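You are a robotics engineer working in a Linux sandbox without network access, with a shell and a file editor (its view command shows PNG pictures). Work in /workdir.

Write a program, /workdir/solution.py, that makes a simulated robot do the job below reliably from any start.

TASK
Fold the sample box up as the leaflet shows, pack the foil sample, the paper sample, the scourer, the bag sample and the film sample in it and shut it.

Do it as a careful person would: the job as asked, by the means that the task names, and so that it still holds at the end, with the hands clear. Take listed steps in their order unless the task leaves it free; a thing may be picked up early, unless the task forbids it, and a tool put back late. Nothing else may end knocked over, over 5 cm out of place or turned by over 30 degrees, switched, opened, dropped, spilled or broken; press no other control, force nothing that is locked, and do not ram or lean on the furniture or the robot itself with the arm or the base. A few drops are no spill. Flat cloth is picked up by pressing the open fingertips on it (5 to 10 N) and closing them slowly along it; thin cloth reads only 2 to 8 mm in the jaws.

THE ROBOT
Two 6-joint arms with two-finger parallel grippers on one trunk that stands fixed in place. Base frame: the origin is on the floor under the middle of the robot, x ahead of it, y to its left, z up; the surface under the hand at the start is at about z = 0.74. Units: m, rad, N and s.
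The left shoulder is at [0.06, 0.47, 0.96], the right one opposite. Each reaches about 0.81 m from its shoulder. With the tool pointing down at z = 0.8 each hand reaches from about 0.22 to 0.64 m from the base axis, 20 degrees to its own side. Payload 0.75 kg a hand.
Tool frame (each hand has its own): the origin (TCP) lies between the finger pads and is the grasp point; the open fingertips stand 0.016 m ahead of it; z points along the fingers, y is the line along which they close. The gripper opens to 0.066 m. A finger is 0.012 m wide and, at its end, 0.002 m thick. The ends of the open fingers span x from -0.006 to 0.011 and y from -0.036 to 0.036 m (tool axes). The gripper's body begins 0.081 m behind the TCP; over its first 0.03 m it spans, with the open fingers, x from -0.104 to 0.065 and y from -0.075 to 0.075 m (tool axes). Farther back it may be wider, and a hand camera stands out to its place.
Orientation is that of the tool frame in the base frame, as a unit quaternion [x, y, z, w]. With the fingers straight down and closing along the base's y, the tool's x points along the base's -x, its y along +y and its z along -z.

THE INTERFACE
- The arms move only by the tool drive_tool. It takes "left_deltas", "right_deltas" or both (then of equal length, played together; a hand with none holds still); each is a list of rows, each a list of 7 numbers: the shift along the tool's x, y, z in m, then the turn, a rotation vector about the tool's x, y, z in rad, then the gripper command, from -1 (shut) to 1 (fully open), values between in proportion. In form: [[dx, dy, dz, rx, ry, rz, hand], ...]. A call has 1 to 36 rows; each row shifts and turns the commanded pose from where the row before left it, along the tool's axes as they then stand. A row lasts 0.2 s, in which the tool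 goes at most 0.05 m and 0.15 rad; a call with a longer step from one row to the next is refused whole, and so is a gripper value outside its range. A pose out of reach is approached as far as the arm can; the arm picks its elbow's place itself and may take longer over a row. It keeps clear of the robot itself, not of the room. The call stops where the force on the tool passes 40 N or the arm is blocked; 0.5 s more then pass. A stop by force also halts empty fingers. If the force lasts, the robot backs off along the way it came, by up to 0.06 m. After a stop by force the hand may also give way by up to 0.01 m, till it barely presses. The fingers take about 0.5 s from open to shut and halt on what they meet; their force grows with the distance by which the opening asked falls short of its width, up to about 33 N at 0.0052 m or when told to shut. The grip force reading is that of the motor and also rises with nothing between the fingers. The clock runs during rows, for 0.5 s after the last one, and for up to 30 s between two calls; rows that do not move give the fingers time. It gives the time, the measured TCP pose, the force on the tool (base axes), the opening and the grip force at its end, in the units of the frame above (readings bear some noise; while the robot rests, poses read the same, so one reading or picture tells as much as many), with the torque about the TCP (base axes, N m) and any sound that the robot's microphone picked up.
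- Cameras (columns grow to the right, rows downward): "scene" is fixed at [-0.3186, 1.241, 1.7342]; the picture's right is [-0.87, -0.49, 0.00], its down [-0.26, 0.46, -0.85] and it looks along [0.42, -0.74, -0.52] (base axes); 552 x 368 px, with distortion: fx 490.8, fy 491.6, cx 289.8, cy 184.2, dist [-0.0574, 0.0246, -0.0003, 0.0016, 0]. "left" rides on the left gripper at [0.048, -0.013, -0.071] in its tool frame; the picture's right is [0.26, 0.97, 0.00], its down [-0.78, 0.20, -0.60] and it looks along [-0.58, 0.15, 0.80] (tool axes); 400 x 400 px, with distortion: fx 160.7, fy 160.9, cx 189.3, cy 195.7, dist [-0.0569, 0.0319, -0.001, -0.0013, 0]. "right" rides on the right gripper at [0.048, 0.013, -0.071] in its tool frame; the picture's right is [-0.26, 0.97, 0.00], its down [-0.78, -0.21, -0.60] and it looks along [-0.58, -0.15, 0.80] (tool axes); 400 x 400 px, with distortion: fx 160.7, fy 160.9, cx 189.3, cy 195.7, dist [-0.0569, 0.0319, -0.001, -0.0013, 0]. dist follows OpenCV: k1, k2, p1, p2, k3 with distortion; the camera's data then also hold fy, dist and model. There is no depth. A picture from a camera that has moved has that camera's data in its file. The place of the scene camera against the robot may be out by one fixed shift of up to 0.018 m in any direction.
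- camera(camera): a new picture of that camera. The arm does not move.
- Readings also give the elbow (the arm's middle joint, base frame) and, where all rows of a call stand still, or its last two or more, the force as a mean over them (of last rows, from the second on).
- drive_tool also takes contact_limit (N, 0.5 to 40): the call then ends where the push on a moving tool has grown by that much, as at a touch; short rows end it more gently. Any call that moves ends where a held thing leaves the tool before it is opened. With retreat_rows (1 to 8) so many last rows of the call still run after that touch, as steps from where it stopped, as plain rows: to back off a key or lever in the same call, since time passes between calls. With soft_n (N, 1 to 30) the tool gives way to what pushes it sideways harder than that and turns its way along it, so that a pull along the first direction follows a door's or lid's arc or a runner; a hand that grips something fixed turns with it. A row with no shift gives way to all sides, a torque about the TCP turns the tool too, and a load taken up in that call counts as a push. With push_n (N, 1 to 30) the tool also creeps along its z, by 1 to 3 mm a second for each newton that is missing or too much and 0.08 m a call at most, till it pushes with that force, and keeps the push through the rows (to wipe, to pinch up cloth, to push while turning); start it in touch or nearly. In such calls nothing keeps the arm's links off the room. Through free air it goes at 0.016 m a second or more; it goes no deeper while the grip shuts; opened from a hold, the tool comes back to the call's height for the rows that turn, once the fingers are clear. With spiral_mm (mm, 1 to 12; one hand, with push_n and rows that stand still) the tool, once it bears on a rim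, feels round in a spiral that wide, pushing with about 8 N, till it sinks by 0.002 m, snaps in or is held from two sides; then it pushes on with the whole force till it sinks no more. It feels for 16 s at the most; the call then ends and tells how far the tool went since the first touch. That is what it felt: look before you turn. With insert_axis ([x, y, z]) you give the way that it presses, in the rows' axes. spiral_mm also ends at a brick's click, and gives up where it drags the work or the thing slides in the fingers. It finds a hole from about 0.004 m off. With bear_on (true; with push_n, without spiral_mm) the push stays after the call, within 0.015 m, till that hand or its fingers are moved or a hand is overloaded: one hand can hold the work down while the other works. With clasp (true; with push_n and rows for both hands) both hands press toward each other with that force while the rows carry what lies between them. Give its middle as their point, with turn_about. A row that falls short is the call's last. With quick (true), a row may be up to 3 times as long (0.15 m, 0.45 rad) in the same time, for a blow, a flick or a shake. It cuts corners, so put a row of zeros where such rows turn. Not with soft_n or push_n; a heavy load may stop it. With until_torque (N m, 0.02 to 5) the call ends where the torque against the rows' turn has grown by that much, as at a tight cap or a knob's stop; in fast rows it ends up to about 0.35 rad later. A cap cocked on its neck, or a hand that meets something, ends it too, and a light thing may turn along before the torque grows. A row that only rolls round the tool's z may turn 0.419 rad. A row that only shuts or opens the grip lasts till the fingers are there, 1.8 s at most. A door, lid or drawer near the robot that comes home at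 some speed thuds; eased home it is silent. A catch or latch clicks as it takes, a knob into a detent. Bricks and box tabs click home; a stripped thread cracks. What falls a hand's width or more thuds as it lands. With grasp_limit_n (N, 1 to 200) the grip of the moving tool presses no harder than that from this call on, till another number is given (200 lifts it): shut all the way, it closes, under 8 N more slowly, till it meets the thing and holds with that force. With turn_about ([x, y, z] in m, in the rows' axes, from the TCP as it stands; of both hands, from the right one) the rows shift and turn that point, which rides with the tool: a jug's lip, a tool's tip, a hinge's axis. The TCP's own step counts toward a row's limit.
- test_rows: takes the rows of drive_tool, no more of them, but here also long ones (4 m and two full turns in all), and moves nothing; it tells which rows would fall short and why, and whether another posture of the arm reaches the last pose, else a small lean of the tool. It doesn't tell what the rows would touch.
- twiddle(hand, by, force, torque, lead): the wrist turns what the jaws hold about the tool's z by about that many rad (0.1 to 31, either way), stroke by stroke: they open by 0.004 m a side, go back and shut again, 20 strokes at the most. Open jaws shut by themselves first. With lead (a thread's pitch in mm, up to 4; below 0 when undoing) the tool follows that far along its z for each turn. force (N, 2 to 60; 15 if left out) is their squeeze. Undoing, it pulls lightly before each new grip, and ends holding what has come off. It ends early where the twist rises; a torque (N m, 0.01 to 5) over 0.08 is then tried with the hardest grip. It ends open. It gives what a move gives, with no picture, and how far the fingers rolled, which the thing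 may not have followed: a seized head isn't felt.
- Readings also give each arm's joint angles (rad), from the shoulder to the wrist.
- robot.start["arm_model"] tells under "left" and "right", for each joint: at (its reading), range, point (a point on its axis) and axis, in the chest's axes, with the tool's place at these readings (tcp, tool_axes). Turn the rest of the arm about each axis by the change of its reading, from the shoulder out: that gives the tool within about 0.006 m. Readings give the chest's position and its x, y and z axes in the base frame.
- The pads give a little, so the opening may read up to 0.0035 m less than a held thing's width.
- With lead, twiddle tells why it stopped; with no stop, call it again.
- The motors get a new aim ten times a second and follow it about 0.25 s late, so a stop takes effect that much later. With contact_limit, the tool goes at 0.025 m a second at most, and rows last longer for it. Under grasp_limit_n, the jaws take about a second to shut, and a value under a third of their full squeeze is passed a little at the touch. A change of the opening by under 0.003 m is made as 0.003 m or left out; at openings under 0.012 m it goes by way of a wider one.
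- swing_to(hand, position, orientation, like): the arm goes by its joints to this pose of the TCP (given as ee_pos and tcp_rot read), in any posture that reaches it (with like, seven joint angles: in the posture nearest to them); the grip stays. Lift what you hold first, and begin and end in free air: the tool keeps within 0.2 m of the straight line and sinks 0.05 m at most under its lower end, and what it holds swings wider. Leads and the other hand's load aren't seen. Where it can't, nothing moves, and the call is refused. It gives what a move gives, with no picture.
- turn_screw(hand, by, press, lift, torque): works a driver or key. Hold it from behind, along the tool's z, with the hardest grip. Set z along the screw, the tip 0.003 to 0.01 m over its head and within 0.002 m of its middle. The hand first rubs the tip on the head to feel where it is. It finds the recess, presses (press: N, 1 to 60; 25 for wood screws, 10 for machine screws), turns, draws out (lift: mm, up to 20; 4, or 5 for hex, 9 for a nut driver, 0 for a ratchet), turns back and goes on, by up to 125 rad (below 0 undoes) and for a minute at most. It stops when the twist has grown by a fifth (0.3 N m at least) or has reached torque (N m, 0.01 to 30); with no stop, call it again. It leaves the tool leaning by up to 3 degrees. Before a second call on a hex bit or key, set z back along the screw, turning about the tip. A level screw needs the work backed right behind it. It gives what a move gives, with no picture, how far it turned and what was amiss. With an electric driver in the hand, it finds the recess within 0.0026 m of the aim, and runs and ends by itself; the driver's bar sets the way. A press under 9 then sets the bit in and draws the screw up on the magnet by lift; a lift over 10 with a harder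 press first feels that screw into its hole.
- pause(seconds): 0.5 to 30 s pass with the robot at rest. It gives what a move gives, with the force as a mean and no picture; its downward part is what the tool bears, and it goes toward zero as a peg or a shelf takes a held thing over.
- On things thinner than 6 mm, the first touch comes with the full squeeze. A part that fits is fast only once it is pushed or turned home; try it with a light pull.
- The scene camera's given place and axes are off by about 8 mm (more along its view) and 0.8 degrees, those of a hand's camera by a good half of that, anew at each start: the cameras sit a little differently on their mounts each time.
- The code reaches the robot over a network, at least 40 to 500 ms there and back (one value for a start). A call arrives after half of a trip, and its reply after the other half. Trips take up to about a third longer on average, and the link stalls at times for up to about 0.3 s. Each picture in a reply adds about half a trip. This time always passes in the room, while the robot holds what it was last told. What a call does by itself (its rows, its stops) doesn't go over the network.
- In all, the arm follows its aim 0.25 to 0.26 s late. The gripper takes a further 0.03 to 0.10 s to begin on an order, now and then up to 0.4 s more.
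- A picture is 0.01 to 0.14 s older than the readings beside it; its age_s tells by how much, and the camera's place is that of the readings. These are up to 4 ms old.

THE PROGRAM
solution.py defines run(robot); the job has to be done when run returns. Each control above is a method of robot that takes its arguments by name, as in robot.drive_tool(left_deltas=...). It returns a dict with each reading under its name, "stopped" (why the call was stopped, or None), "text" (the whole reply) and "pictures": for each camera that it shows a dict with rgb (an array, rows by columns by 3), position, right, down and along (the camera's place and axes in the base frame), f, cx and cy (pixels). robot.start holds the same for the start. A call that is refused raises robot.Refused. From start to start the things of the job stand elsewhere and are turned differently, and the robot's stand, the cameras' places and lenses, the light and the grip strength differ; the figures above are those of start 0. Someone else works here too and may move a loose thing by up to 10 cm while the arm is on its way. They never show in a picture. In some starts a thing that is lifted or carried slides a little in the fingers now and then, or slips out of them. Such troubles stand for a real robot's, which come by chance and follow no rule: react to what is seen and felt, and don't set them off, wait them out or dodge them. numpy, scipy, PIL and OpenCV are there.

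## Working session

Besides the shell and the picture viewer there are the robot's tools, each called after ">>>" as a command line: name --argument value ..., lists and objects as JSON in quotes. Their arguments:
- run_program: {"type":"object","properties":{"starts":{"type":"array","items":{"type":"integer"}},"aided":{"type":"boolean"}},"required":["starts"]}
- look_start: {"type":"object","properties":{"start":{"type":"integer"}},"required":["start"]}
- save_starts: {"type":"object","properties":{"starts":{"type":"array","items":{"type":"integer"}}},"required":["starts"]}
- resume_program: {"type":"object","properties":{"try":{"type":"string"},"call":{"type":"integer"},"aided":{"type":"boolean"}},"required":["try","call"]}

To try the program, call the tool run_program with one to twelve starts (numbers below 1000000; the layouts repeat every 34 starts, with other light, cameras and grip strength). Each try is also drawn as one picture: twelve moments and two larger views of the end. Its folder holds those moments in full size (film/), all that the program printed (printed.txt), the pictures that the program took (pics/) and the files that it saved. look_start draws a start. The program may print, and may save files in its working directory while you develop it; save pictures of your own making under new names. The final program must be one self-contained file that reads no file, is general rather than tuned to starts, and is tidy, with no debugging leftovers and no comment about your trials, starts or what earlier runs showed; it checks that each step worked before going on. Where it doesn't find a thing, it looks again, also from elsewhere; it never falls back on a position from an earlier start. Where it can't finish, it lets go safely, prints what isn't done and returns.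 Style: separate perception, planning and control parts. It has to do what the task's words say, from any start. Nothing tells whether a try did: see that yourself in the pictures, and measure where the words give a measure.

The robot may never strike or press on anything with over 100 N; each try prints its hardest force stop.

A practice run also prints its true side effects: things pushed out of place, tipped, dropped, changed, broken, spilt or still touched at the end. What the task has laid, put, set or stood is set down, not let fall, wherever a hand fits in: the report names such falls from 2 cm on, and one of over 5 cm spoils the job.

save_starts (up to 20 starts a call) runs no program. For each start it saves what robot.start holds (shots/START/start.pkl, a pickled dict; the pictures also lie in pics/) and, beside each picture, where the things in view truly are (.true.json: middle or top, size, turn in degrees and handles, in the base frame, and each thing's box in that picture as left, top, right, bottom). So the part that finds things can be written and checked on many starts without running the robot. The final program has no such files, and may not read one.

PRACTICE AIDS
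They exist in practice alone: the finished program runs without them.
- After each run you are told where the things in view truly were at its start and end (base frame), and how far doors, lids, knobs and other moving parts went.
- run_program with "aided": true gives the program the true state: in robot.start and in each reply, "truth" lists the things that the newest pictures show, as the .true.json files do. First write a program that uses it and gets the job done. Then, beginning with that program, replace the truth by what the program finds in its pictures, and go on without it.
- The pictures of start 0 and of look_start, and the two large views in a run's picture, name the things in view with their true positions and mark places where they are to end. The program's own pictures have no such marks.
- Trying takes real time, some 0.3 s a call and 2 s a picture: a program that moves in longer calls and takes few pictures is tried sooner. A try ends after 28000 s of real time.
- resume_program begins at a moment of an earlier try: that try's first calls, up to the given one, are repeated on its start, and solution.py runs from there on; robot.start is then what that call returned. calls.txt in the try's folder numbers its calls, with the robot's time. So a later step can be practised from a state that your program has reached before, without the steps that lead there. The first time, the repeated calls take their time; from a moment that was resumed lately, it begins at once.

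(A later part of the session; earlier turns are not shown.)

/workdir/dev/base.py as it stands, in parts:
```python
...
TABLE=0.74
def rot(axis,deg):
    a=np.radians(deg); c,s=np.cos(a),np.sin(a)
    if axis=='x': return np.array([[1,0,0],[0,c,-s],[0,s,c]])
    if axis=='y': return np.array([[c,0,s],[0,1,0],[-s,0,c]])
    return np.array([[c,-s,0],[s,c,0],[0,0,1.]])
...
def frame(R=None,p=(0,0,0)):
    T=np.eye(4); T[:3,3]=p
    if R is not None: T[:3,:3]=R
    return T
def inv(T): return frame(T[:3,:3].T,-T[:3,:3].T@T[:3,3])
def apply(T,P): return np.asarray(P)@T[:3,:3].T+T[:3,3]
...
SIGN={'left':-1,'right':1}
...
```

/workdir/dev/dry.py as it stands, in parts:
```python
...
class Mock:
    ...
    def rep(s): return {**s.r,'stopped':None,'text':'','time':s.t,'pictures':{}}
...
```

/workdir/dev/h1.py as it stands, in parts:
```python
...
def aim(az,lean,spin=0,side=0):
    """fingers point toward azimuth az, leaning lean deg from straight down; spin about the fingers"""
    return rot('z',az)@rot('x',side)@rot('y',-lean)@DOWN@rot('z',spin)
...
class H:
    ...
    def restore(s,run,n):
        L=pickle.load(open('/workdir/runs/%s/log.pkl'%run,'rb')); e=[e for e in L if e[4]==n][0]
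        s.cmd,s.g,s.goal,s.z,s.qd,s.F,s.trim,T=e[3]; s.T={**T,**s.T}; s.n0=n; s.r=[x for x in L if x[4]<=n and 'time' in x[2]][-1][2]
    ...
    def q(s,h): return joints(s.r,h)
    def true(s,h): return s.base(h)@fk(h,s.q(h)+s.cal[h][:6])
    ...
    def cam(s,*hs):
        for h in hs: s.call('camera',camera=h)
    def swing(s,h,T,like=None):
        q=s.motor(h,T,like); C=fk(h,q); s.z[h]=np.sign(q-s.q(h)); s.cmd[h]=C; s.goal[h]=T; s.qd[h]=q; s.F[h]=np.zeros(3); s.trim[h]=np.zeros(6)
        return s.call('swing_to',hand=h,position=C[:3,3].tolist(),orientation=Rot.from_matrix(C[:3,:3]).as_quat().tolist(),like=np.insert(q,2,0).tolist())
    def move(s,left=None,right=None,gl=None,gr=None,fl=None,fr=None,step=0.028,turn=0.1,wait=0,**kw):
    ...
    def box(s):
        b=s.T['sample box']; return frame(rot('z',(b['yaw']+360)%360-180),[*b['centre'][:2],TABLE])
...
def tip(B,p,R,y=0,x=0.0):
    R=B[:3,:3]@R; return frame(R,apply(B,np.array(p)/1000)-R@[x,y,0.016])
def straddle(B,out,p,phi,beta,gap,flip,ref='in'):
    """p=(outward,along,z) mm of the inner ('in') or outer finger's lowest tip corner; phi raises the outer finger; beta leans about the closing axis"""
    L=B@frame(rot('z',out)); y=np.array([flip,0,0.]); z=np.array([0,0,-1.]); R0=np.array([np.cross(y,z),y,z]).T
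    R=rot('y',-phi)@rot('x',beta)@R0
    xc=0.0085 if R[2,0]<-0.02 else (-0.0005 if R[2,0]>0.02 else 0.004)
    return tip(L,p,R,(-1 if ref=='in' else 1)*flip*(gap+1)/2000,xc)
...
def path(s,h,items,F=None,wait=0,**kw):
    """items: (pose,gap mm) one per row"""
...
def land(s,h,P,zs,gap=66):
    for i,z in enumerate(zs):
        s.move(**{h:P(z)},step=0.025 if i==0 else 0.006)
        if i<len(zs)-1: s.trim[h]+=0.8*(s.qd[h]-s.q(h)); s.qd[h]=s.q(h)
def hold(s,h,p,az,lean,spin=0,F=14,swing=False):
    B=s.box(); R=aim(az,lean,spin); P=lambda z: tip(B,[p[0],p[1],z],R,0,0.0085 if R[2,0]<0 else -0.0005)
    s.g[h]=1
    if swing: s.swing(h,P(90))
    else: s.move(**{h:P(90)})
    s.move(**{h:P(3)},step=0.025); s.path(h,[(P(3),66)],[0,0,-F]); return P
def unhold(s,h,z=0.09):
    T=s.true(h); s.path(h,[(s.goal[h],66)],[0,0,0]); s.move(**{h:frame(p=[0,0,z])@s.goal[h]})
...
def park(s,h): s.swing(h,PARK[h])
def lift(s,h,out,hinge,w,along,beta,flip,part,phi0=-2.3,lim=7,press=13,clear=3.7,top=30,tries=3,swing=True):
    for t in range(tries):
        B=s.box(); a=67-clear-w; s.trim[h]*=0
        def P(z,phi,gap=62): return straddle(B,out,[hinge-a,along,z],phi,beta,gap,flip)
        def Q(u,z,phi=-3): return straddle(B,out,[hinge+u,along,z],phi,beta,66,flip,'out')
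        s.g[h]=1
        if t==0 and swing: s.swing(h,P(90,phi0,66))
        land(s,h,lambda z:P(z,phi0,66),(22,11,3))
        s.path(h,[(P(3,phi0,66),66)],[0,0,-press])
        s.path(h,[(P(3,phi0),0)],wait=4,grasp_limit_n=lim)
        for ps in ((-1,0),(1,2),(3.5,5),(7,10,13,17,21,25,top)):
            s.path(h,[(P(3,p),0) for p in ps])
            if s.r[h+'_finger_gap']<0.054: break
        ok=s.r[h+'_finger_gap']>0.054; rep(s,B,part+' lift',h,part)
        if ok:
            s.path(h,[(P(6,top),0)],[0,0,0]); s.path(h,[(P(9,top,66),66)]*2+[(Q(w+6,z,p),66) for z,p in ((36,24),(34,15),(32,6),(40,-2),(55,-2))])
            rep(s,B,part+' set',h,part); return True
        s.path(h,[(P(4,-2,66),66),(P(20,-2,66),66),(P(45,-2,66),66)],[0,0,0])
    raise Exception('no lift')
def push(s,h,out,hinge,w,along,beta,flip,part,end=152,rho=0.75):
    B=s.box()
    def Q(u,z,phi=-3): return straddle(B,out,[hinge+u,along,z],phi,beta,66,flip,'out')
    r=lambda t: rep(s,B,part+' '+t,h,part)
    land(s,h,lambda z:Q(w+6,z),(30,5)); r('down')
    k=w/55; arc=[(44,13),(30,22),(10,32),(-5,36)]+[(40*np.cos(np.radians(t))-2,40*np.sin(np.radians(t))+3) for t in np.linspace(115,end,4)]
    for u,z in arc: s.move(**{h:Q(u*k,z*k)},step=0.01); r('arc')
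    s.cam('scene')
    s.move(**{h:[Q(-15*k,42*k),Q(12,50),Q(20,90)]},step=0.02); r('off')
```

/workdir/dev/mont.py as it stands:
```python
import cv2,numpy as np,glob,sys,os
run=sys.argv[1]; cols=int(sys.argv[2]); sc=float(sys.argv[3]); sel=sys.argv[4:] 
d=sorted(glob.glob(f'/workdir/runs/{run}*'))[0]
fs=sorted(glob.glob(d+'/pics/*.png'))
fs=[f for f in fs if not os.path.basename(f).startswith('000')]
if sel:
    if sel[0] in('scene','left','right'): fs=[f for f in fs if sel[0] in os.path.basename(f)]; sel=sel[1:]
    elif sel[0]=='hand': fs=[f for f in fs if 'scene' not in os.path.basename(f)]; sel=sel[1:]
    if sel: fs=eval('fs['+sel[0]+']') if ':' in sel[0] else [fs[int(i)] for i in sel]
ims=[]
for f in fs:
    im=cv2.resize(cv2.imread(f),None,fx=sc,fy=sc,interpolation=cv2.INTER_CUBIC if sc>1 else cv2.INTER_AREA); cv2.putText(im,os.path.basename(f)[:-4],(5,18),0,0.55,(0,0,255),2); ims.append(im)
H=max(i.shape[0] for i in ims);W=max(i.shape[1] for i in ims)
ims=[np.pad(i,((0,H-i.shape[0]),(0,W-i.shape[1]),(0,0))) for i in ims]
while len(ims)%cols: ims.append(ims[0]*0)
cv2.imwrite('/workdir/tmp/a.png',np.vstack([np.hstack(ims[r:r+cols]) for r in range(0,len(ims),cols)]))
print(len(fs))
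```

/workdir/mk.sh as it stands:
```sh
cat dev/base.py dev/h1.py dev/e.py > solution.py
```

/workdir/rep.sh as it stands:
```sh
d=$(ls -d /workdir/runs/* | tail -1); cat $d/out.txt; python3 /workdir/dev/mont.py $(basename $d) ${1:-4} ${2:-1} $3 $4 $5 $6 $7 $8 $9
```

```bash
cd /workdir; sh rep.sh 3 1 | cut -c1-260
```

```text
l6 p13 pn0 f0 | B-0.6 A102,2.2 g61.3/4 a0 | B-0.3 A106,2.2 g57.8/8 a4 | B8.8 A108,2.6 g38.9/0 a0 [-1.  0.]
l6 p7 pn0 f0 | B-0.9 A114,1.8 g48.9/1 a0 | B-0.7 A115,2.4 g47.8/5 a5 [-6. -1.]
l4 p7 pn0 f1 | B0.1 A115,3.0 g47.5/1 a1 | B0.1 A121,3.1 g42.1/6 a5 [-8. -1.]
l6 p7 pn1 f0 | B-0.1 A119,2.3 g44.0/2 a1 | B3.9 A129,2.5 g23.2/0 a-0 [-5. -6.]
l6 p13 pn0 f1 | B0.1 A108,2.9 g55.4/3 a1 | B0.2 A114,3.0 g48.9/4 a5 [-5.  1.]
l6 p13 pn0 f0 | B-0.2 A102,2.9 g61.6/4 a1 | B-0.0 A104,2.7 g59.1/5 a5 | B10.3 A105,3.3 g44.3/0 a0 [-1.  0.]
l6 p7 pn0 f0 | B-0.4 A115,2.2 g47.8/0 a1 | B1.0 A120,3.8 g42.4/6 a5 [-8. -1.]
l4 p7 pn0 f1 | B-1.0 A105,2.3 g58.3/3 a1 | B-0.0 A107,2.9 g54.8/3 a5 [-1.  0.]
l6 p7 pn1 f0 | B-0.1 A118,3.0 g44.8/1 a1 | B3.3 A126,2.3 g17.8/0 a-0 [-4. -7.]
l6 p13 pn0 f1 | B-0.3 A101,2.4 g61.3/8 a0 | B0.1 A105,2.5 g57.5/6 a5 | B10.2 A106,2.3 g44.6/0 a0 [-1.  1.]
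l6 p13 pn0 f0 | B-0.1 A100,2.7 g62.4/6 a0 | B0.0 A103,2.6 g59.7/6 a5 | B7.9 A107,2.8 g33.8/0 a0 [2. 2.]
l6 p7 pn0 f0 | B-0.5 A102,2.6 g61.3/4 a0 | B3.5 A110,2.2 g44.8/0 a0 [-2.  1.]
l4 p7 pn0 f1 | B-0.5 A101,2.8 g61.3/4 a0 | B-0.2 A101,2.9 g61.3/4 a6 | B11.4 A105,3.3 g44.0/0 a0 [3. 1.]
l6 p7 pn1 f0 | B-0.0 A110,2.6 g52.9/6 a0 | B3.7 A113,2.1 g38.3/0 a0 [-1. -6.]
l6 p13 pn0 f1 | B0.1 A102,2.7 g61.6/6 a0 | B0.2 A106,2.6 g56.7/6 a5 | B0.7 A109,2.5 g54.0/5 a12 [-1.  1.]
2
```

```bash
cd /workdir; cat > dev/e.py <<'E'
def exp(s):
    s.restore('025_start8',7)
    def zz(h,sg,part,w):
        T=inv(s.box())@s.true(h); g=s.r[h+'_finger_gap']/2+.0005
        P=[min((apply(T,[a,b*g,.016])*1000 for a in (-.0005,.0085)),key=lambda p:p[2]) for b in (sg,-sg)]; al=s.T[part]['now']
        return 'e%.1f y%.1f A%.1f,%.1f,%.1f g%.1f/%.1f a%.1f F%s'%(P[0][2]-w*np.sin(np.radians(al)),P[0][1],*P[1],g*2000-1,s.r[h+'_grasp_force'],al,np.round(s.r[h+'_ft_force']))
    def trial(h,out,hinge,w,along,beta,flip,part,lim,press,first=False):
        B=s.box(); s.trim[h]*=0; z=lambda t:s.p(t,zz(h,flip,part,w)); a=67-w-3
        def P(z,phi,gap=66): return straddle(B,out,[hinge-a,along,z],phi,beta,gap,flip)
        s.g[h]=1
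        if first: s.swing(h,P(60,-3)); s.cam(h)
        land(s,h,lambda z:P(z,-3),(20,10,3))
        s.path(h,[(P(3,-3),66)],[0,0,-press])
        s.path(h,[(P(3,-3,63),0)],wait=4,grasp_limit_n=lim); z('shut')
        s.path(h,[(P(3,p,63),0) for p in (-2,-1,0,1,2)]); z(2)
        if first:
            for i in range(3): s.path(h,[(P(3,2,63),0)],wait=15); z('wait')
            s.cam(h)
        for p in range(3,12):
            s.path(h,[(P(3,p,63),0)]); z(p)
            if s.r[h+'_finger_gap']<0.053: break
        else: s.path(h,[(P(3,p,63),0) for p in (6,2,-2)])
        s.path(h,[(P(4,-2,66),66),(P(20,-2,66),66),(P(45,-2,66),66)],[0,0,0])
    sets=[(6,15),(4,15),(8,16)]
    for i,p in enumerate(sets): trial('left',0,109,55.4,40,0,1,'left side',*p,first=i==0)
E
sh mk.sh; python3 dev/dry.py 025_start8 7 2>&1 | tail -5
```

```text
dry ok 60
```

>>> resume_program --try "runs/025_start8" --call 7 --aided true

```text
start 8: the program ran to its end; ended at 74 s after 42 calls; force stops 0; side effects: none; picture: runs/026_start8/film.png
truly, at the start (base frame, m): sample box middle [0.435, 0.021, 0.741], turned -179.0 degrees; foil sample middle [0.352, 0.297, 0.751], turned -5.0 degrees; sample box inside top [0.435, 0.019, 0.743], turned -179.0 degrees; paper sample middle [0.37, 0.386, 0.751], turned -163.0 degrees; scourer middle [0.618, -0.522, 0.751], turned 153.0 degrees; bag sample middle [0.338, -0.469, 0.753], turned 20.0 degrees; film sample middle [0.549, -0.414, 0.753], turned 32.0 degrees; sample box lid flap middle [0.439, -0.315, 0.741], turned to 0.0 degrees (shut 90.0, open 0.0); sample box lid middle [0.437, -0.208, 0.741], turned to 0.0 degrees (shut 90.0, open 0.0); sample box left lid wing middle [0.563, -0.21, 0.741], turned to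 0.0 degrees (shut 90.0, open 0.0); sample box right lid wing middle [0.311, -0.213, 0.741], turned to 0.0 degrees (shut 90.0, open 0.0); sample box right side middle [0.298, 0.019, 0.741], turned to 0.0 degrees (shut 90.0, open 0.0); sample box right front ear middle [0.297, 0.134, 0.741], turned to -0.0 degrees (shut 90.0, open 0.0); sample box back wall middle [0.436, -0.096, 0.741], turned to -0.0 degrees (shut 90.0, open 0.0); sample box front wall middle [0.433, 0.137, 0.741], turned to -0.0 degrees (shut 90.0, open 0.0); sample box right back ear middle [0.3, -0.096, 0.741], turned to 0.0 degrees (shut 90.0, open 0.0)
truly, at the end (base frame, m): sample box middle [0.343, 0.042, 0.742], turned -169.0 degrees; foil sample middle [0.352, 0.297, 0.751], turned -5.0 degrees; sample box inside top [0.344, 0.041, 0.743], turned -169.0 degrees; paper sample middle [0.37, 0.386, 0.751], turned -163.0 degrees; scourer middle [0.618, -0.522, 0.751], turned 153.0 degrees; bag sample middle [0.338, -0.469, 0.753], turned 20.0 degrees; film sample middle [0.549, -0.414, 0.753], turned 32.0 degrees; sample box left side middle [0.478, 0.067, 0.742], turned to 0.3 degrees (shut 90.0, open 0.0); sample box left front ear middle [0.456, 0.18, 0.742], turned to 0.0 degrees (shut 90.0, open 0.0); sample box left back ear middle [0.498, -0.046, 0.742], turned to 0.0 degrees (shut 90.0, open 0.0); sample box front wall middle [0.322, 0.157, 0.742], turned to 0.0 degrees (shut 90.0, open 0.0); sample box wall top middle [0.316, 0.187, 0.742], turned to -0.0 degrees (shut 90.0, open 0.0); sample box inner wall middle [0.311, 0.217, 0.742], turned to 0.0 degrees (shut 90.0, open 0.0); sample box back wall middle [0.365, -0.073, 0.742], turned to -0.0 degrees (shut 90.0, open 0.0);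 sample box lid flap middle [0.405, -0.287, 0.742], turned to 0.0 degrees (shut 90.0, open 0.0); sample box left lid wing middle [0.51, -0.162, 0.742], turned to 0.0 degrees (shut 90.0, open 0.0)
truly, parts that move: sample box lid flap turns from 90 (shut) to 0 (open) degrees: 0 at the start, 0 to 0 on the way, 0 at the end; sample box lid turns from 90 (shut) to 0 (open) degrees: 0 at the start, 0 to 0 on the way, 0 at the end; sample box left lid wing turns from 90 (shut) to 0 (open) degrees: 0 at the start, 0 to 0 on the way, 0 at the end; sample box right lid wing turns from 90 (shut) to 0 (open) degrees: 0 at the start, 0 to 0 on the way, 0 at the end; sample box right side turns from 90 (shut) to 0 (open) degrees: 0 at the start, 0 to 0 on the way, 0 at the end; sample box right front ear turns from 90 (shut) to 0 (open) degrees: -0 at the start, -0 to -0 on the way, 0 at the end; sample box back wall turns from 90 (shut) to 0 (open) degrees: -0 at the start, -0 to -0 on the way, -0 at the end; sample box front wall turns from 90 (shut) to 0 (open) degrees: -0 at the start, -0 to -0 on the way, 0 at the end
```

```bash
cd /workdir; sh rep.sh 2 2 left | cut -c1-260
```

```text
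shut e0.0 y38.5 A101.1,38.4,2.7 g62.4/4.0 a0.2 F[ 19. -16.   7.]
2 e-0.4 y36.6 A103.5,37.6,1.9 g59.7/3.8 a4.3 F[ 21. -17.   6.]
wait e-0.1 y36.6 A103.9,37.4,2.2 g59.7/4.4 a4.4 F[ 16. -13.   6.]
wait e-0.2 y37.3 A103.2,38.1,2.2 g59.7/3.9 a4.4 F[ 13. -11.   5.]
wait e-0.8 y37.7 A103.8,38.5,1.7 g59.7/3.8 a4.4 F[10. -8.  6.]
3 e-0.1 y37.0 A103.6,37.9,2.2 g59.7/4.6 a5.2 F[ 22. -16.   6.]
4 e0.7 y36.4 A103.5,37.2,3.1 g59.7/4.5 a6.3 F[ 21. -16.   7.]
5 e-0.3 y37.1 A104.0,38.0,2.0 g59.7/3.4 a7.3 F[ 22. -17.   6.]
6 e0.5 y36.6 A104.3,37.3,2.7 g59.4/3.4 a8.1 F[ 20. -16.   7.]
7 e8.1 y38.3 A106.2,39.0,2.4 g53.2/0.5 a0.1 F[ 9. -7. 10.]
8 e5.8 y39.2 A107.3,39.1,2.5 g28.9/1.3 a0.1 F[ 10. -11.   7.]
shut e-0.1 y34.8 A103.4,35.6,2.4 g60.5/4.3 a0.1 F[ 22. -19.   6.]
2 e0.5 y32.5 A104.4,34.1,2.9 g60.2/2.7 a4.8 F[ 22. -17.   4.]
3 e-0.0 y32.4 A103.7,33.9,2.4 g59.9/2.7 a5.6 F[ 21. -17.   6.]
4 e-0.2 y33.3 A104.0,34.8,2.2 g59.9/3.0 a6.5 F[ 22. -17.   5.]
5 e-0.5 y33.7 A102.3,35.0,1.8 g59.7/2.6 a7.3 F[ 20. -15.   6.]
6 e-0.1 y34.0 A102.7,35.3,2.2 g59.7/3.2 a8.4 F[ 20. -15.   5.]
7 e0.8 y33.4 A103.0,34.6,2.6 g59.7/3.0 a9.0 F[ 18. -13.   6.]
8 e8.3 y33.9 A104.5,34.7,2.6 g45.6/0.0 a0.0 F[ 6. -5.  6.]
shut e0.8 y37.2 A105.4,37.4,3.1 g58.6/8.2 a0.3 F[ 21. -19.   5.]
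2 e0.1 y37.1 A105.8,37.4,2.4 g57.2/8.2 a4.5 F[ 20. -14.   4.]
3 e1.0 y37.0 A106.4,37.2,3.0 g56.4/5.7 a5.0 F[ 20. -15.   5.]
4 e0.3 y37.2 A106.0,37.4,2.2 g56.4/5.1 a5.9 F[ 17. -12.   5.]
5 e5.8 y34.2 A108.3,35.0,2.5 g47.8/0.1 a0.3 F[10. -9.  4.]
2
```

```bash
cd /workdir; for r in 012 013 014 015 016 017; do d=$(ls -d runs/${r}_*); echo == $r; grep -n "grasp_limit" $d/solution.py | tail -1 | cut -c1-200; head -12 $d/out.txt | cut -c1-170; done
```

```text
== 012
left -0.03 0.97 unreachable left [0.64  0.007 0.937] None
left -0.03 0.87 unreachable left [ 0.643 -0.03   0.945] None
STOP stopped in row 7 (left hand): the force on the tool passed its limit at 40 N (the readings are from after the stop); the commanded pose is now the measured one []
== 013
#9 down t11  r tip(121 -256 2) err(-1 -10 1) F(-21 -5 24) g66 box (0 0 2) -179.0 0 llw=0
#10 shut t12  r tip(121 -255 4) err(3 -10 2) F(23 5 4) g61 box (1 -0 2) -179.0 0 llw=2
#11 turn t15  r tip(116 -252 19) err(1 -7 2) F(11 -2 2) g57 box (1 3 2) -179.0 0 llw=0
#14 off t18  r tip(121 -244 78) err(0 0 -1) F(-3 1 -7) g66 box (0 5 2) -179.0 0 llw=0
#18 down t24  r tip(-126 -244 1) err(-3 -3 -0) F(-5 -4 22) g65 box (0 0 2) -179.0 0 rlw=0
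#19 shut t25  r tip(-122 -243 1) err(-3 -2 -1) F(-15 -10 17) g58 box (2 1 2) -179.0 0 rlw=0
#20 turn t28  r tip(-113 -243 17) err(1 -1 -1) F(-17 -5 17) g56 box (4 2 2) -179.0 0 rlw=0
#23 off t31  r tip(-121 -241 77) err(-0 0 -1) F(13 8 -4) g66 box (7 3 2) -179.0 0 rlw=0
#27 down t36  r tip(-0 -335 1) err(-4 -3 -0) F(-7 -4 21) g66 box (0 0 2) -179.0 0 lf=0
#28 shut t37  r tip(2 -331 2) err(-1 -4 -0) F(-17 -9 18) g59 box (2 -0 2) -179.0 0 lf=0
#29 turn t40  r tip(2 -324 17) err(-2 -1 -1) F(-12 -14 19) g55 box (4 1 2) -179.0 0 lf=0
#32 off t43  r tip(6 -331 77) err(2 -1 -2) F(17 9 -4) g66 box (4 5 2) -179.0 0 lf=0
== 014
#8 down t10  r tip(-123 -246 2) err(-1 -5 0) F(-1 0 20) g65 box (1 -0 2) -179.0 0 rlw=0
#9 shut 14.7 t12  r tip(-121 -243 2) err(-3 -2 0) F(-15 -9 16) g55 box (4 2 2) -179.0 0 rlw=1
#11 turn 0.1 t15  r tip(-107 -243 15) err(3 -1 -1) F(-16 -4 18) g48 box (9 6 2) -178.0 0 rlw=6
#14 off t18  r tip(-120 -240 78) err(1 1 -1) F(13 8 -4) g66 box (13 5 2) -178.0 0 rlw=6
#17 down t23  r tip(-0 -334 1) err(-4 -4 -0) F(1 -0 27) g65 box (0 0 2) -178.0 0 lf=0
#18 shut 19.5 t24  r tip(2 -333 2) err(-2 -8 0) F(-19 -11 24) g49 box (0 2 2) -178.0 0 lf=1
#20 turn 0.1 t27  r tip(3 -315 12) err(-0 -1 -1) F(-11 -16 23) g39 box (14 16 2) -180.0 0 lf=0
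#23 off t30  r tip(4 -329 77) err(0 -0 -2) F(17 9 -4) g66 box (11 24 2) -180.0 0 lf=0
#29 down t38  r tip(121 -252 2) err(-0 -6 1) F(-12 -1 26) g65 box (0 0 2) -180.0 0 llw=0
#30 shut 8.4 t40  r tip(121 -256 2) err(3 -10 1) F(28 13 8) g53 box (-2 -2 2) 180.0 0 llw=1
#32 turn 0.1 t43  r tip(109 -253 16) err(-1 -9 1) F(16 0 7) g49 box (-10 2 2) 180.0 0 llw=0
#35 off t47  r tip(121 -244 78) err(1 0 -1) F(-19 -6 2) g66 box (-11 6 2) 179.0 0 llw=0
== 015
180:        s.move(**{h:P(3,phi0,63),gk:-1},wait=5,grasp_limit_n=lim); s.show('shut %.1f'%s.r[h+'_grasp_force'],B,[h],[part]); s.cam(h)
#7 down t9  r tip(-121 -241 1) err(0 -0 -0) F(0 1 21) g66 box (0 0 1) -179.0 0 rlw=0
#8 shut 8.4 t12  r tip(-122 -241 1) err(-2 0 -0) F(-14 -7 18) g62 box (-1 -1 2) -179.0 0 rlw=0
#10 turn 7.4 t13  r tip(-122 -241 5) err(-2 -0 -1) F(-15 -5 19) g62 box (-1 0 2) -179.0 0 rlw=10
#11 turn 5.8 t14  r tip(-119 -241 8) err(-1 -0 -1) F(-17 -7 18) g62 box (0 0 2) -179.0 0 rlw=16
#12 turn 4.6 t16  r tip(-118 -242 10) err(-0 -0 -1) F(-17 -5 18) g61 box (0 0 2) -179.0 0 rlw=22
#13 turn 6.4 t17  r tip(-116 -242 13) err(1 -0 -1) F(-17 -4 20) g60 box (0 0 2) -179.0 0 rlw=28
#14 turn 5.1 t19  r tip(-112 -242 17) err(3 -1 -1) F(-18 -3 22) g58 box (0 0 2) -179.0 0 rlw=41
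#17 off t22  r tip(-119 -242 77) err(2 -1 -2) F(13 8 -4) g66 box (1 -0 2) -178.0 0 rlw=16
#24 down t31  r tip(-0 -330 1) err(-4 1 -0) F(0 0 22) g66 box (0 0 2) -178.0 0 lf=0
#25 shut 7.0 t34  r tip(0 -328 1) err(-4 1 -0) F(-11 -2 19) g63 box (1 -0 2) -178.0 0 lf=0
#27 turn 6.9 t36  r tip(-1 -322 17) err(-4 2 -2) F(-13 -14 21) g59 box (3 1 2) -179.0 0 lf=40
#30 off t39  r tip(3 -329 78) err(-1 0 -1) F(17 9 -4) g66 box (4 2 2) -179.0 0 lf=16
== 016
184:        s.move(**{h:P(3,phi0,63),gk:-1},wait=5,grasp_limit_n=lim); t+=' | '+zz(h)
right side b-30 lim6 phi-2.5: 0.2 3.6 g65.9/0 | 0.1 2.7 g53.7/7 | 2.3 2.8 g52.7/4 a2.1 | 4.8 2.3 g52.1/8 a5.0 end -0.0 [ 5. -1.]
right side b-30 lim6 phi-1.5: 0.5 3.2 g65.6/0 | 0.5 3.0 g61.3/5 | 2.3 3.0 g61.3/5 a1.7 | 5.4 2.7 g61.3/4 a5.2 end 0.1 [ 2. -1.]
right side b-30 lim8 phi-3.5: 0.7 5.3 g65.6/0 | -0.1 2.7 g47.0/6 | 1.8 2.8 g44.6/7 a0.7 | 4.2 2.6 g32.4/0 a-0.0 end -0.0 [17. -2.]
right side b-15 lim6 phi-2.5: 0.2 3.7 g65.6/0 | 0.3 3.0 g55.9/6 | 2.4 2.7 g55.6/5 a2.4 | 5.8 2.5 g55.6/4 a6.2 end 0.0 [ 4. -4.]
right side b-15 lim8 phi-1.5: -0.3 2.3 g65.9/0 | 0.3 2.8 g63.7/6 | 2.0 2.3 g63.5/6 a2.4 | 6.3 2.5 g63.5/5 a6.7 end 0.0 [ 3. -2.]
right side b-40 lim6 phi-2.5: 0.7 3.8 g65.9/0 | 0.1 3.0 g58.3/4 | 1.6 3.1 g55.4/8 a0.8 | 4.6 2.7 g55.1/7 a4.5 end -0.0 [ 1. -2.]
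right side b-5 lim6 phi-2.5: 0.5 3.7 g65.9/0 | 0.1 2.7 g58.9/4 | 3.6 2.9 g58.6/5 a3.6 | 6.8 2.7 g58.6/6 a7.2 end 0.0 [ 2. -1.]
== 017
203:        s.path(h,[(P(a,3,p,g),g) for p,g in zip(ps[:6],gs[:6])],grasp_limit_n=12); rep('S3a')
#11 right lid wing shut g51.6/3 ang -0.1 [ 2. -0.  2.] -179.0 0
#12 right lid wing S1 g48.6/0 ang 0.9 [ 5. -3.  2.] -178.0 0
STOP stopped in row 2 (right hand): the force on the tool passed its limit at 40 N (the readings are from after the stop); the commanded pose is now the measured one []
#13 right lid wing back g61.0/0 ang 0.9 [ 8. -2.  2.] -178.0 0
#14 right lid wing shut g52.1/1 ang 0.9 [ 7. -2.  2.] -178.0 0
#15 right lid wing S2 g39.4/0 ang 0.9 [10. -3.  2.] -178.0 0
#16 right lid wing back g65.9/0 ang 0.9 [13. -2.  2.] -178.0 0
#20 right lid wing S3a g38.9/0 ang 0.9 [ 4. -2.  2.] -178.0 0
#21 right lid wing S3b g10.5/0 ang 0.9 [ 4. -3.  2.] -178.0 0
STOP stopped in row 2 (right hand): the force on the tool passed its limit at 40 N (the readings are from after the stop); the commanded pose is now the measured one []
#23 right lid wing back g28.4/0 ang 0.9 [10. -2.  2.] -178.0 0
#27 right lid wing S3a g39.4/0 ang 0.9 [ 3. -2.  2.] -178.0 0
```

View /workdir/tmp/a.png

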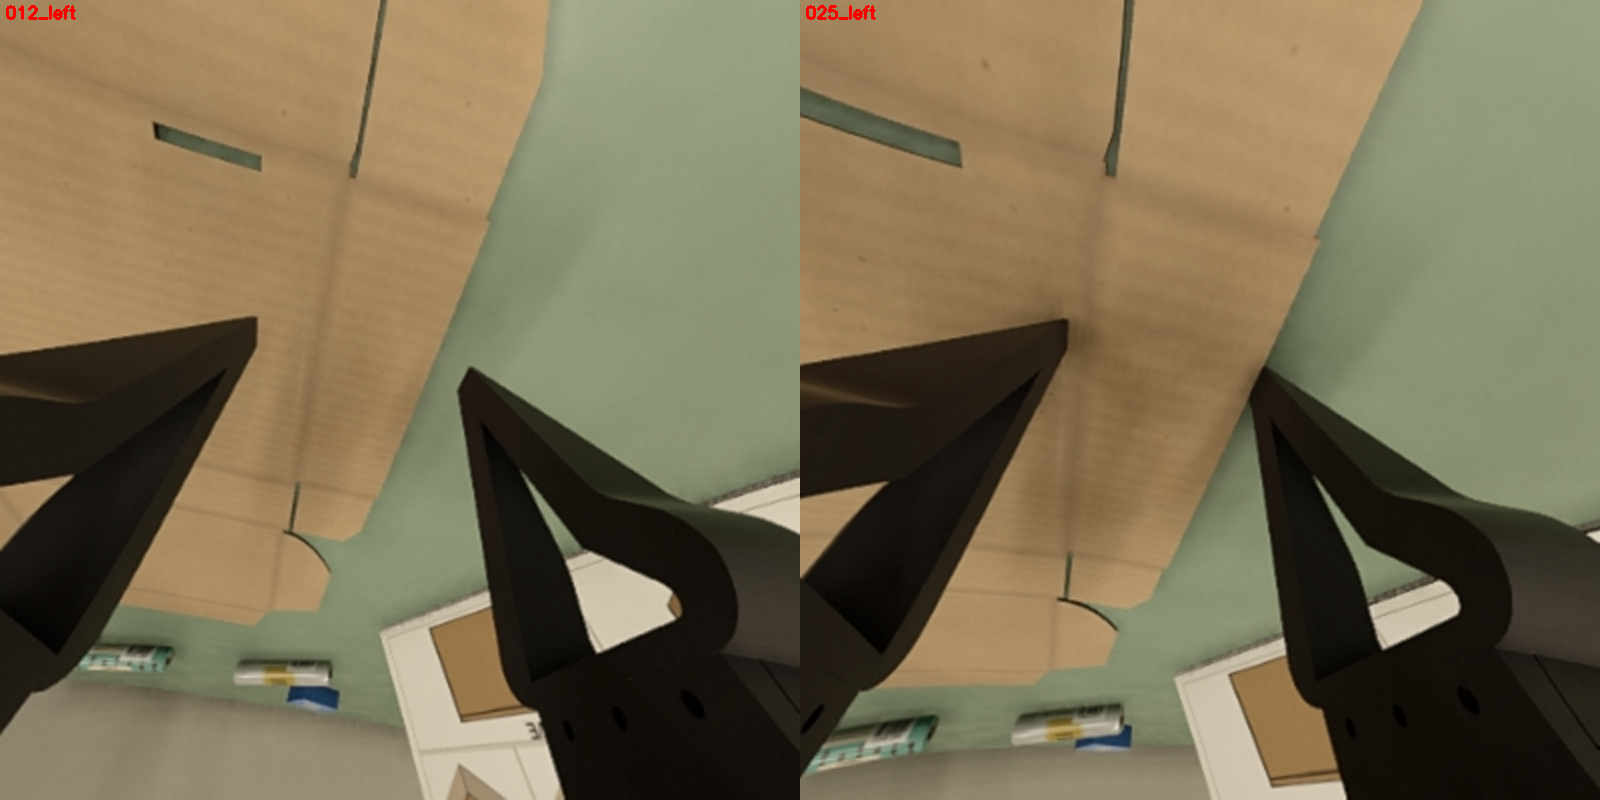

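```bash
cd /workdir; cat > dev/e.py <<'E'
def exp(s):
    s.restore('025_start8',7)
    def zz(h,sg,part,w):
        T=inv(s.box())@s.true(h); g=s.r[h+'_finger_gap']/2+.0005
        P=[min((apply(T,[a,b*g,.016])*1000 for a in (-.0005,.0085)),key=lambda p:p[2]) for b in (sg,-sg)]; al=s.T[part]['now']
        return ' | e%.1f A%.0f g%.1f/%.1f a%.1f Fz%.0f'%(P[0][2]-w*np.sin(np.radians(al)),P[1][0],g*2000-1,s.r[h+'_grasp_force'],al,s.r[h+'_ft_force'][2])
    def trial(h,out,hinge,w,along,beta,flip,part,lim,press,first=False):
        B=s.box(); s.trim[h]*=0; z=lambda:zz(h,flip,part,w); a=67-w-3; t='l%d p%d'%(lim,press)
        def P(z,phi,gap=66): return straddle(B,out,[hinge-a,along,z],phi,beta,gap,flip)
        s.g[h]=1
        if first: s.swing(h,P(60,-3)); s.cam(h)
        land(s,h,lambda z:P(z,-3),(20,10,3))
        s.path(h,[(P(3,-3),66)],[0,0,-15])
        s.path(h,[(P(3,-3,63),0)],wait=4,grasp_limit_n=lim); t+=z()
        s.path(h,[(P(3,p,63),0) for p in (-2,-1,0,1,2)],[0,0,-press]); t+=z()
        for ps in ((3,4,5,6),(7,8,9,10,11)):
            s.path(h,[(P(3,p,63),0) for p in ps]); t+=z()
            if s.r[h+'_finger_gap']<0.053: break
        else: s.path(h,[(P(3,p,63),0) for p in (6,2,-2)],[0,0,-10])
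        s.p(t,np.round(apply(inv(B),s.box()[:3,3])[:2]*1000))
        s.path(h,[(P(4,-2,63),0),(P(20,-2,66),66),(P(45,-2,66),66)],[0,0,0])
    sets=[(5,22),(7,22),(5,27),(8,27),(11,27)]*2
    for i,p in enumerate(sets): trial('left',0,109,55.4,40,0,1,'left side',*p,first=i==0)
E
sh mk.sh; python3 dev/dry.py 025_start8 7 2>&1 | tail -5
```

```text
dry ok 122
```

>>> resume_program --try "runs/025_start8" --call 7 --aided true

```text
start 8: the program ran to its end; ended at 161 s after 98 calls; force stops 0; side effects: none; picture: runs/027_start8/film.png
truly, at the start (base frame, m): sample box middle [0.435, 0.021, 0.741], turned -179.0 degrees; foil sample middle [0.352, 0.297, 0.751], turned -5.0 degrees; sample box inside top [0.435, 0.019, 0.743], turned -179.0 degrees; paper sample middle [0.37, 0.386, 0.751], turned -163.0 degrees; scourer middle [0.618, -0.522, 0.751], turned 153.0 degrees; bag sample middle [0.338, -0.469, 0.753], turned 20.0 degrees; film sample middle [0.549, -0.414, 0.753], turned 32.0 degrees; sample box lid flap middle [0.439, -0.315, 0.741], turned to 0.0 degrees (shut 90.0, open 0.0); sample box lid middle [0.437, -0.208, 0.741], turned to 0.0 degrees (shut 90.0, open 0.0); sample box left lid wing middle [0.563, -0.21, 0.741], turned to 0.0 degrees (shut 90.0, open 0.0); sample box right lid wing middle [0.311, -0.213, 0.741], turned to 0.0 degrees (shut 90.0, open 0.0); sample box right side middle [0.298, 0.019, 0.741], turned to 0.0 degrees (shut 90.0, open 0.0); sample box right front ear middle [0.297, 0.134, 0.741], turned to -0.0 degrees (shut 90.0, open 0.0); sample box back wall middle [0.436, -0.096, 0.741], turned to -0.0 degrees (shut 90.0, open 0.0); sample box front wall middle [0.433, 0.137, 0.741],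 turned to -0.0 degrees (shut 90.0, open 0.0); sample box right back ear middle [0.3, -0.096, 0.741], turned to 0.0 degrees (shut 90.0, open 0.0)
truly, at the end (base frame, m): sample box middle [0.377, 0.058, 0.742], turned -169.0 degrees; foil sample middle [0.351, 0.299, 0.751], turned -3.0 degrees; sample box inside top [0.378, 0.057, 0.743], turned -169.0 degrees; paper sample middle [0.37, 0.386, 0.751], turned -163.0 degrees; scourer middle [0.618, -0.522, 0.751], turned 153.0 degrees; bag sample middle [0.338, -0.469, 0.753], turned 20.0 degrees; film sample middle [0.549, -0.414, 0.753], turned 32.0 degrees; sample box left side middle [0.512, 0.085, 0.742], turned to -0.0 degrees (shut 90.0, open 0.0); sample box left front ear middle [0.489, 0.198, 0.742], turned to 0.3 degrees (shut 90.0, open 0.0); sample box front wall middle [0.355, 0.173, 0.742], turned to -0.0 degrees (shut 90.0, open 0.0); sample box left back ear middle [0.534, -0.028, 0.742], turned to 0.0 degrees (shut 90.0, open 0.0); sample box wall top middle [0.349, 0.203, 0.742], turned to -0.0 degrees (shut 90.0, open 0.0); sample box inner wall middle [0.343, 0.233, 0.742], turned to 0.0 degrees (shut 90.0, open 0.0); sample box back wall middle [0.4, -0.056, 0.742], turned to -0.0 degrees (shut 90.0, open 0.0); sample box lid flap middle [0.442, -0.271, 0.742], turned to 0.0 degrees (shut 90.0, open 0.0); sample box right side middle [0.243, 0.032, 0.742], turned to 0.0 degrees (shut 90.0, open 0.0)
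truly, parts that move: sample box lid flap turns from 90 (shut) to 0 (open) degrees: 0 at the start, 0 to 0 on the way, 0 at the end; sample box lid turns from 90 (shut) to 0 (open) degrees: 0 at the start, 0 to 0 on the way, 0 at the end; sample box left lid wing turns from 90 (shut) to 0 (open) degrees: 0 at the start, 0 to 0 on the way, 0 at the end; sample box right lid wing turns from 90 (shut) to 0 (open) degrees: 0 at the start, 0 to 0 on the way, 0 at the end; sample box right side turns from 90 (shut) to 0 (open) degrees: 0 at the start, 0 to 0 on the way, 0 at the end; sample box right front ear turns from 90 (shut) to 0 (open) degrees: -0 at the start, -0 to -0 on the way, 0 at the end; sample box back wall turns from 90 (shut) to 0 (open) degrees: -0 at the start, -0 to -0 on the way, -0 at the end; sample box front wall turns from 90 (shut) to 0 (open) degrees: -0 at the start, -0 to 0.1 on the way, -0 at the end
```

```bash
cd /workdir; sh rep.sh 2 2 left | cut -c1-260
```

```text
l5 p22 | e-0.6 A102 g61.8/5.2 a0.2 Fz6 | e-0.4 A102 g61.3/3.2 a4.6 Fz11 | e-0.4 A102 g61.0/3.1 a8.3 Fz12 | e0.5 A102 g60.5/5.6 a12.7 Fz12 [-2.  0.]
l7 p22 | e-0.6 A102 g61.8/6.0 a0.2 Fz6 | e-0.7 A103 g60.5/6.2 a4.5 Fz12 | e-0.1 A102 g60.2/4.6 a8.5 Fz11 | e0.1 A103 g59.7/8.3 a12.5 Fz12 [-2. -1.]
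l5 p27 | e-0.6 A103 g60.2/4.0 a0.3 Fz4 | e-0.1 A102 g59.9/3.3 a4.7 Fz14 | e0.2 A104 g58.3/5.7 a7.6 Fz15 | e8.1 A105 g41.0/0.0 a0.0 Fz18 [-6.  2.]
l8 p27 | e-0.4 A106 g57.5/2.0 a0.5 Fz-2 | e-0.1 A111 g52.4/5.4 a4.4 Fz15 | e-0.1 A111 g52.4/5.8 a7.4 Fz14 [-7.  1.]
l11 p27 | e-0.5 A104 g60.2/8.9 a0.5 Fz6 | e-0.4 A104 g57.5/9.0 a5.2 Fz14 | e0.4 A106 g57.0/9.2 a8.2 Fz15 | e0.1 A106 g55.9/8.6 a11.5 Fz14 [-2.  0.]
l5 p22 | e-0.5 A104 g59.1/4.7 a0.1 Fz5 | e0.2 A104 g58.6/3.4 a4.6 Fz11 | e0.4 A104 g58.3/6.0 a8.2 Fz10 | e7.9 A105 g36.7/0.1 a0.0 Fz12 [-1.  3.]
l7 p22 | e0.5 A103 g59.4/4.5 a0.0 Fz5 | e-0.1 A106 g58.1/5.6 a4.6 Fz9 | e0.5 A105 g58.1/4.9 a8.1 Fz10 | e0.5 A104 g57.8/4.4 a12.1 Fz11 [-2.  1.]
l5 p27 | e-1.2 A101 g61.0/3.2 a0.0 Fz4 | e-1.0 A103 g59.1/3.8 a4.7 Fz14 | e0.5 A104 g59.1/4.1 a8.3 Fz15 | e0.6 A104 g58.6/2.6 a11.2 Fz16 [-2.  0.]
l8 p27 | e-0.6 A103 g60.2/6.6 a0.1 Fz5 | e-0.6 A104 g59.1/7.2 a4.7 Fz14 | e-0.6 A104 g58.6/6.2 a8.1 Fz14 | e-0.2 A104 g58.3/5.6 a11.6 Fz15 [-2.  1.]
l11 p27 | e0.2 A103 g60.5/8.9 a0.3 Fz6 | e-0.7 A105 g58.6/8.9 a4.9 Fz16 | e0.0 A106 g58.1/9.2 a8.0 Fz16 | e-0.0 A105 g57.8/8.2 a11.9 Fz17 [-3. -0.]
1
```

```bash
cd /workdir; python3 - <<'E'
s=open('dev/h1.py').read()
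i=s.index('def lift('); j=s.index('def push(')
s=s[:i]+'''def lift(s,h,out,hinge,w,along,beta,flip,part,phi0=-2.8,lim=8.5,press=23,clear=3,top=30,tries=3,swing=True):
    for t in range(tries):
        B=s.box(); a=67-clear-w; s.trim[h]*=0
        def P(z,phi,gap=63): return straddle(B,out,[hinge-a,along,z],phi,beta,gap,flip)
        def Q(u,z,phi=-3): return straddle(B,out,[hinge+u,along,z],phi,beta,66,flip,'out')
        s.g[h]=1
        if t==0 and swing: s.swing(h,P(90,phi0,66))
        land(s,h,lambda z:P(z,phi0,66),(22,11,3))
        s.path(h,[(P(3,phi0,66),66)],[0,0,-press*.8])
        s.path(h,[(P(3,phi0),0)],wait=4,grasp_limit_n=5.5); rep(s,B,part+' shut',h,part)
        s.path(h,[(P(3,-1.5),0)],[0,0,-press])
        for ps in ((-1,0,1,2,3.5,5,6.5,8,10),np.arange(12,top+1,3)):
            s.path(h,[(P(3,p),0) for p in ps],grasp_limit_n=lim); rep(s,B,part+' lift',h,part)
            if s.r[h+'_finger_gap']<0.052: break
        if s.r[h+'_finger_gap']>0.052:
            s.path(h,[(P(6,top),0)],[0,0,0]); s.path(h,[(P(9,top,66),66)]*2+[(Q(w+6,z,p),66) for z,p in ((36,24),(34,15),(32,6),(40,-2),(55,-2))])
            rep(s,B,part+' set',h,part); return True
        s.path(h,[(P(4,-2),0),(P(20,-2,66),66),(P(45,-2,66),66)],[0,0,0])
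    raise Exception('no lift')
def drag(s,x,y,yaw,pl=(0,30),pr=(0,-210),F=10):
    B=s.box(); G_=frame(rot('z',yaw),[x,y,TABLE]); R={'left':aim(-70,0),'right':aim(70,0)}; p={'left':pl,'right':pr}
    P=lambda h,B,z: tip(B,[*p[h],z],R[h],0,.004)
    for h in SIGN: s.g[h]=1; s.swing(h,P(h,B,90))
    s.move(left=P('left',B,3),right=P('right',B,3)); s.move(fl=[0,0,-F],fr=[0,0,-F])
    s.move(left=P('left',G_,3),right=P('right',G_,3),step=0.012,turn=0.04)
    for i in range(3):
        e={h:(P(h,G_,3)-s.true(h))[:3,3]*[1,1,0] for h in SIGN}
        if max(np.linalg.norm(v) for v in e.values())<0.003: break
        s.move(**{h:frame(p=e[h])@s.goal[h] for h in SIGN},step=0.008)
    for h in SIGN: s.goal[h]=s.true(h); s.qd[h]=s.q(h)
    s.move(fl=[0,0,0],fr=[0,0,0]); s.move(**{h:frame(p=[0,0,.09])@s.goal[h] for h in SIGN}); rep(s,G_,'drag','left')
'''+s[j:]
open('dev/h1.py','w').write(s)
E
cat > dev/e.py <<'E'
def exp(s):
    s.cam('scene'); drag(s,0.35,0.02,0); park(s,'right')
    a=('left',0,109,55.4,45,0,1,'left side')
    lift(s,*a)
    hold(s,'right',(-55,-50),90,25,0,F=12,swing=True)
    push(s,*a)
    unhold(s,'right'); drag(s,0.395,0.02,0); park(s,'right')
    a=('left',180,109,55.4,-45,0,-1,'right side')
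    lift(s,*a)
    hold(s,'right',(55,-50),80,25,0,F=12,swing=True)
    push(s,*a)
    unhold(s,'right'); park(s,'right'); s.cam('scene','left'); rep(s,s.box(),'end','left','left side','right side')
E
sh mk.sh; python3 dev/dry.py 0.37 0.02 0 2>&1 | tail -5; grep -o "ap[-0-9]*" tmp/dry/out.txt | tr '\n' ' '
```

```text
  File "<string>", line 259, in exp
  File "<string>", line 222, in lift
  File "<string>", line 108, in swing
  File "<string>", line 98, in motor
Exception: unreachable left [0.505 0.061 0.844] None
ap-7 
```

>>> run_program --starts '[8]' --aided true

```text
start 8: the program crashed; ended at 23 s after 15 calls; force stops 2, the hardest at 40 N; side effects: none; picture: runs/028_start8/film.png
truly, at the start (base frame, m): sample box middle [0.435, 0.021, 0.741], turned -179.0 degrees; foil sample middle [0.352, 0.297, 0.751], turned -5.0 degrees; sample box inside top [0.435, 0.019, 0.743], turned -179.0 degrees; paper sample middle [0.37, 0.386, 0.751], turned -163.0 degrees; scourer middle [0.618, -0.522, 0.751], turned 153.0 degrees; bag sample middle [0.338, -0.469, 0.753], turned 20.0 degrees; film sample middle [0.549, -0.414, 0.753], turned 32.0 degrees; sample box lid flap middle [0.439, -0.315, 0.741], turned to 0.0 degrees (shut 90.0, open 0.0); sample box lid middle [0.437, -0.208, 0.741], turned to 0.0 degrees (shut 90.0, open 0.0); sample box left lid wing middle [0.563, -0.21, 0.741], turned to 0.0 degrees (shut 90.0, open 0.0); sample box right lid wing middle [0.311, -0.213, 0.741], turned to 0.0 degrees (shut 90.0, open 0.0); sample box right side middle [0.298, 0.019, 0.741], turned to 0.0 degrees (shut 90.0, open 0.0); sample box right front ear middle [0.297, 0.134, 0.741], turned to -0.0 degrees (shut 90.0, open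 0.0); sample box back wall middle [0.436, -0.096, 0.741], turned to -0.0 degrees (shut 90.0, open 0.0); sample box front wall middle [0.433, 0.137, 0.741], turned to -0.0 degrees (shut 90.0, open 0.0); sample box right back ear middle [0.3, -0.096, 0.741], turned to 0.0 degrees (shut 90.0, open 0.0)
truly, at the end (base frame, m): sample box middle [0.363, 0.021, 0.742], turned 180.0 degrees; foil sample middle [0.352, 0.297, 0.751], turned -5.0 degrees; sample box inside top [0.363, 0.019, 0.743], turned 180.0 degrees; paper sample middle [0.37, 0.386, 0.751], turned -163.0 degrees; scourer middle [0.618, -0.522, 0.751], turned 153.0 degrees; bag sample middle [0.338, -0.469, 0.753], turned 20.0 degrees; film sample middle [0.549, -0.414, 0.753], turned 32.0 degrees; sample box left side middle [0.5, 0.02, 0.742], turned to 0.0 degrees (shut 90.0, open 0.0); sample box left front ear middle [0.5, 0.136, 0.742], turned to 0.0 degrees (shut 90.0, open 0.0); sample box left back ear middle [0.499, -0.095, 0.742], turned to 0.0 degrees (shut 90.0, open 0.0); sample box front wall middle [0.363, 0.138, 0.742], turned to 0.0 degrees (shut 90.0, open 0.0); sample box wall top middle [0.364, 0.169, 0.742], turned to 0.0 degrees (shut 90.0, open 0.0); sample box inner wall middle [0.364, 0.199, 0.742], turned to 0.0 degrees (shut 90.0, open 0.0); sample box back wall middle [0.363, -0.096, 0.741], turned to -0.0 degrees (shut 90.0, open 0.0); sample box lid flap middle [0.362, -0.314, 0.742], turned to 0.0 degrees (shut 90.0, open 0.0); sample box lid middle [0.362, -0.207, 0.741], turned to 0.0 degrees (shut 90.0, open 0.0)
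truly, parts that move: sample box lid flap turns from 90 (shut) to 0 (open) degrees: 0 at the start, 0 to 0 on the way, 0 at the end; sample box lid turns from 90 (shut) to 0 (open) degrees: 0 at the start, 0 to 0 on the way, 0 at the end; sample box left lid wing turns from 90 (shut) to 0 (open) degrees: 0 at the start, 0 to 0 on the way, 0 at the end; sample box right lid wing turns from 90 (shut) to 0 (open) degrees: 0 at the start, 0 to 0 on the way, 0 at the end; sample box right side turns from 90 (shut) to 0 (open) degrees: 0 at the start, 0 to 0 on the way, 0 at the end; sample box right front ear turns from 90 (shut) to 0 (open) degrees: -0 at the start, -0 to -0 on the way, 0 at the end; sample box back wall turns from 90 (shut) to 0 (open) degrees: -0 at the start, -0 to -0 on the way, -0 at the end; sample box front wall turns from 90 (shut) to 0 (open) degrees: -0 at the start, -0 to -0 on the way, 0 at the end
Traceback (most recent call last):
  File "solution.py", line 156, in run
    try: exp(s)
         ~~~^^^
  File "solution.py", line 259, in exp
    lift(s,*a)
    ~~~~^^^^^^
  File "solution.py", line 223, in lift
    land(s,h,lambda z:P(z,phi0,66),(22,11,3))
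    ~~~~^^^^^^^^^^^^^^^^^^^^^^^^^^^^^^^^^^^^^
  File "solution.py", line 186, in land
    s.move(**{h:P(z)},step=0.025 if i==0 else 0.006)
    ~~~~~~^^^^^^^^^^^^^^^^^^^^^^^^^^^^^^^^^^^^^^^^^^
  File "solution.py", line 123, in move
    q=s.motor(h,T,s.qd[h]); s.z[h]=np.clip(s.z[h]+(q-s.qd[h])/0.0015,-1,1)
  File "solution.py", line 98, in motor
    if q is None or margin(q-s.cal[h][:6])<0.01: raise Exception('unreachable %s %s %s'%(h,T[:3,3],q))
                                                 ^^^^^^^^^^^^^^^^^^^^^^^^^^^^^^^^^^^^^^^^^^^^^^^^^^^^^
Exception: unreachable left [0.498 0.062 0.757] [ 0.734  1.215  0.517  0.04   1.442 -0.839]
```

```bash
cd /workdir; sh rep.sh 2 1.5 | cut -c1-260
```

```text
#11 drag g65.9/0 [] [13.  1.  2.] 180.0 0 ap-6 tip [ 2. 34. 90.]
STOP stopped in row 3 (left hand): the force on the tool passed its limit at 40 N (the readings are from after the stop); the commanded pose is now the measured one []
1
```

```bash
cd /workdir; sed -i "s/R={'left':aim(-70,0),'right':aim(70,0)}/R={'left':aim(0,0,0,-8),'right':aim(0,0,0,8)}/" dev/h1.py; cat > dev/e.py <<'E'
def exp(s):
    s.cam('scene'); drag(s,0.378,0.03,8); park(s,'right')
    a=('left',0,109,55.4,55,-20,1,'left side')
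    lift(s,*a)
    hold(s,'right',(-55,-50),80,22,0,F=14,swing=True)
    push(s,*a)
    unhold(s,'right'); park(s,'left')
    a=('right',180,109,55.4,55,-10,1,'right side')
    lift(s,*a)
    hold(s,'left',(50,50),-90,22,0,F=14,swing=True)
    push(s,*a)
    unhold(s,'left'); park(s,'right'); s.cam('scene','left'); rep(s,s.box(),'end','left','left side','right side')
E
sh mk.sh; python3 dev/dry.py 0.378 0.03 8 2>&1 | tail -5; grep -o "ap[-0-9]*" tmp/dry/out.txt | tr '\n' ' '; python3 -c "
exec(open('solution.py').read()); print(aim(0,0,0,-8)[:,2])"
```

```text
MOCK jump left [-0.05  0.07 -0.09  0.5   0.08 -0.5 ] [ 0.7   0.71  1.57 -0.13  0.3  -0.54]
dry ok 89
ap110 ap367 ap350 ap335 ap325 ap113 ap95 ap84 ap69 ap59 ap51 ap47 ap44 ap45 ap88 ap273 ap265 ap261 ap232 ap93 ap74 ap61 ap45 ap35 ap28 ap24 ap21 ap19 ap67 ap287 [ 0.    -0.139 -0.99 ]
```

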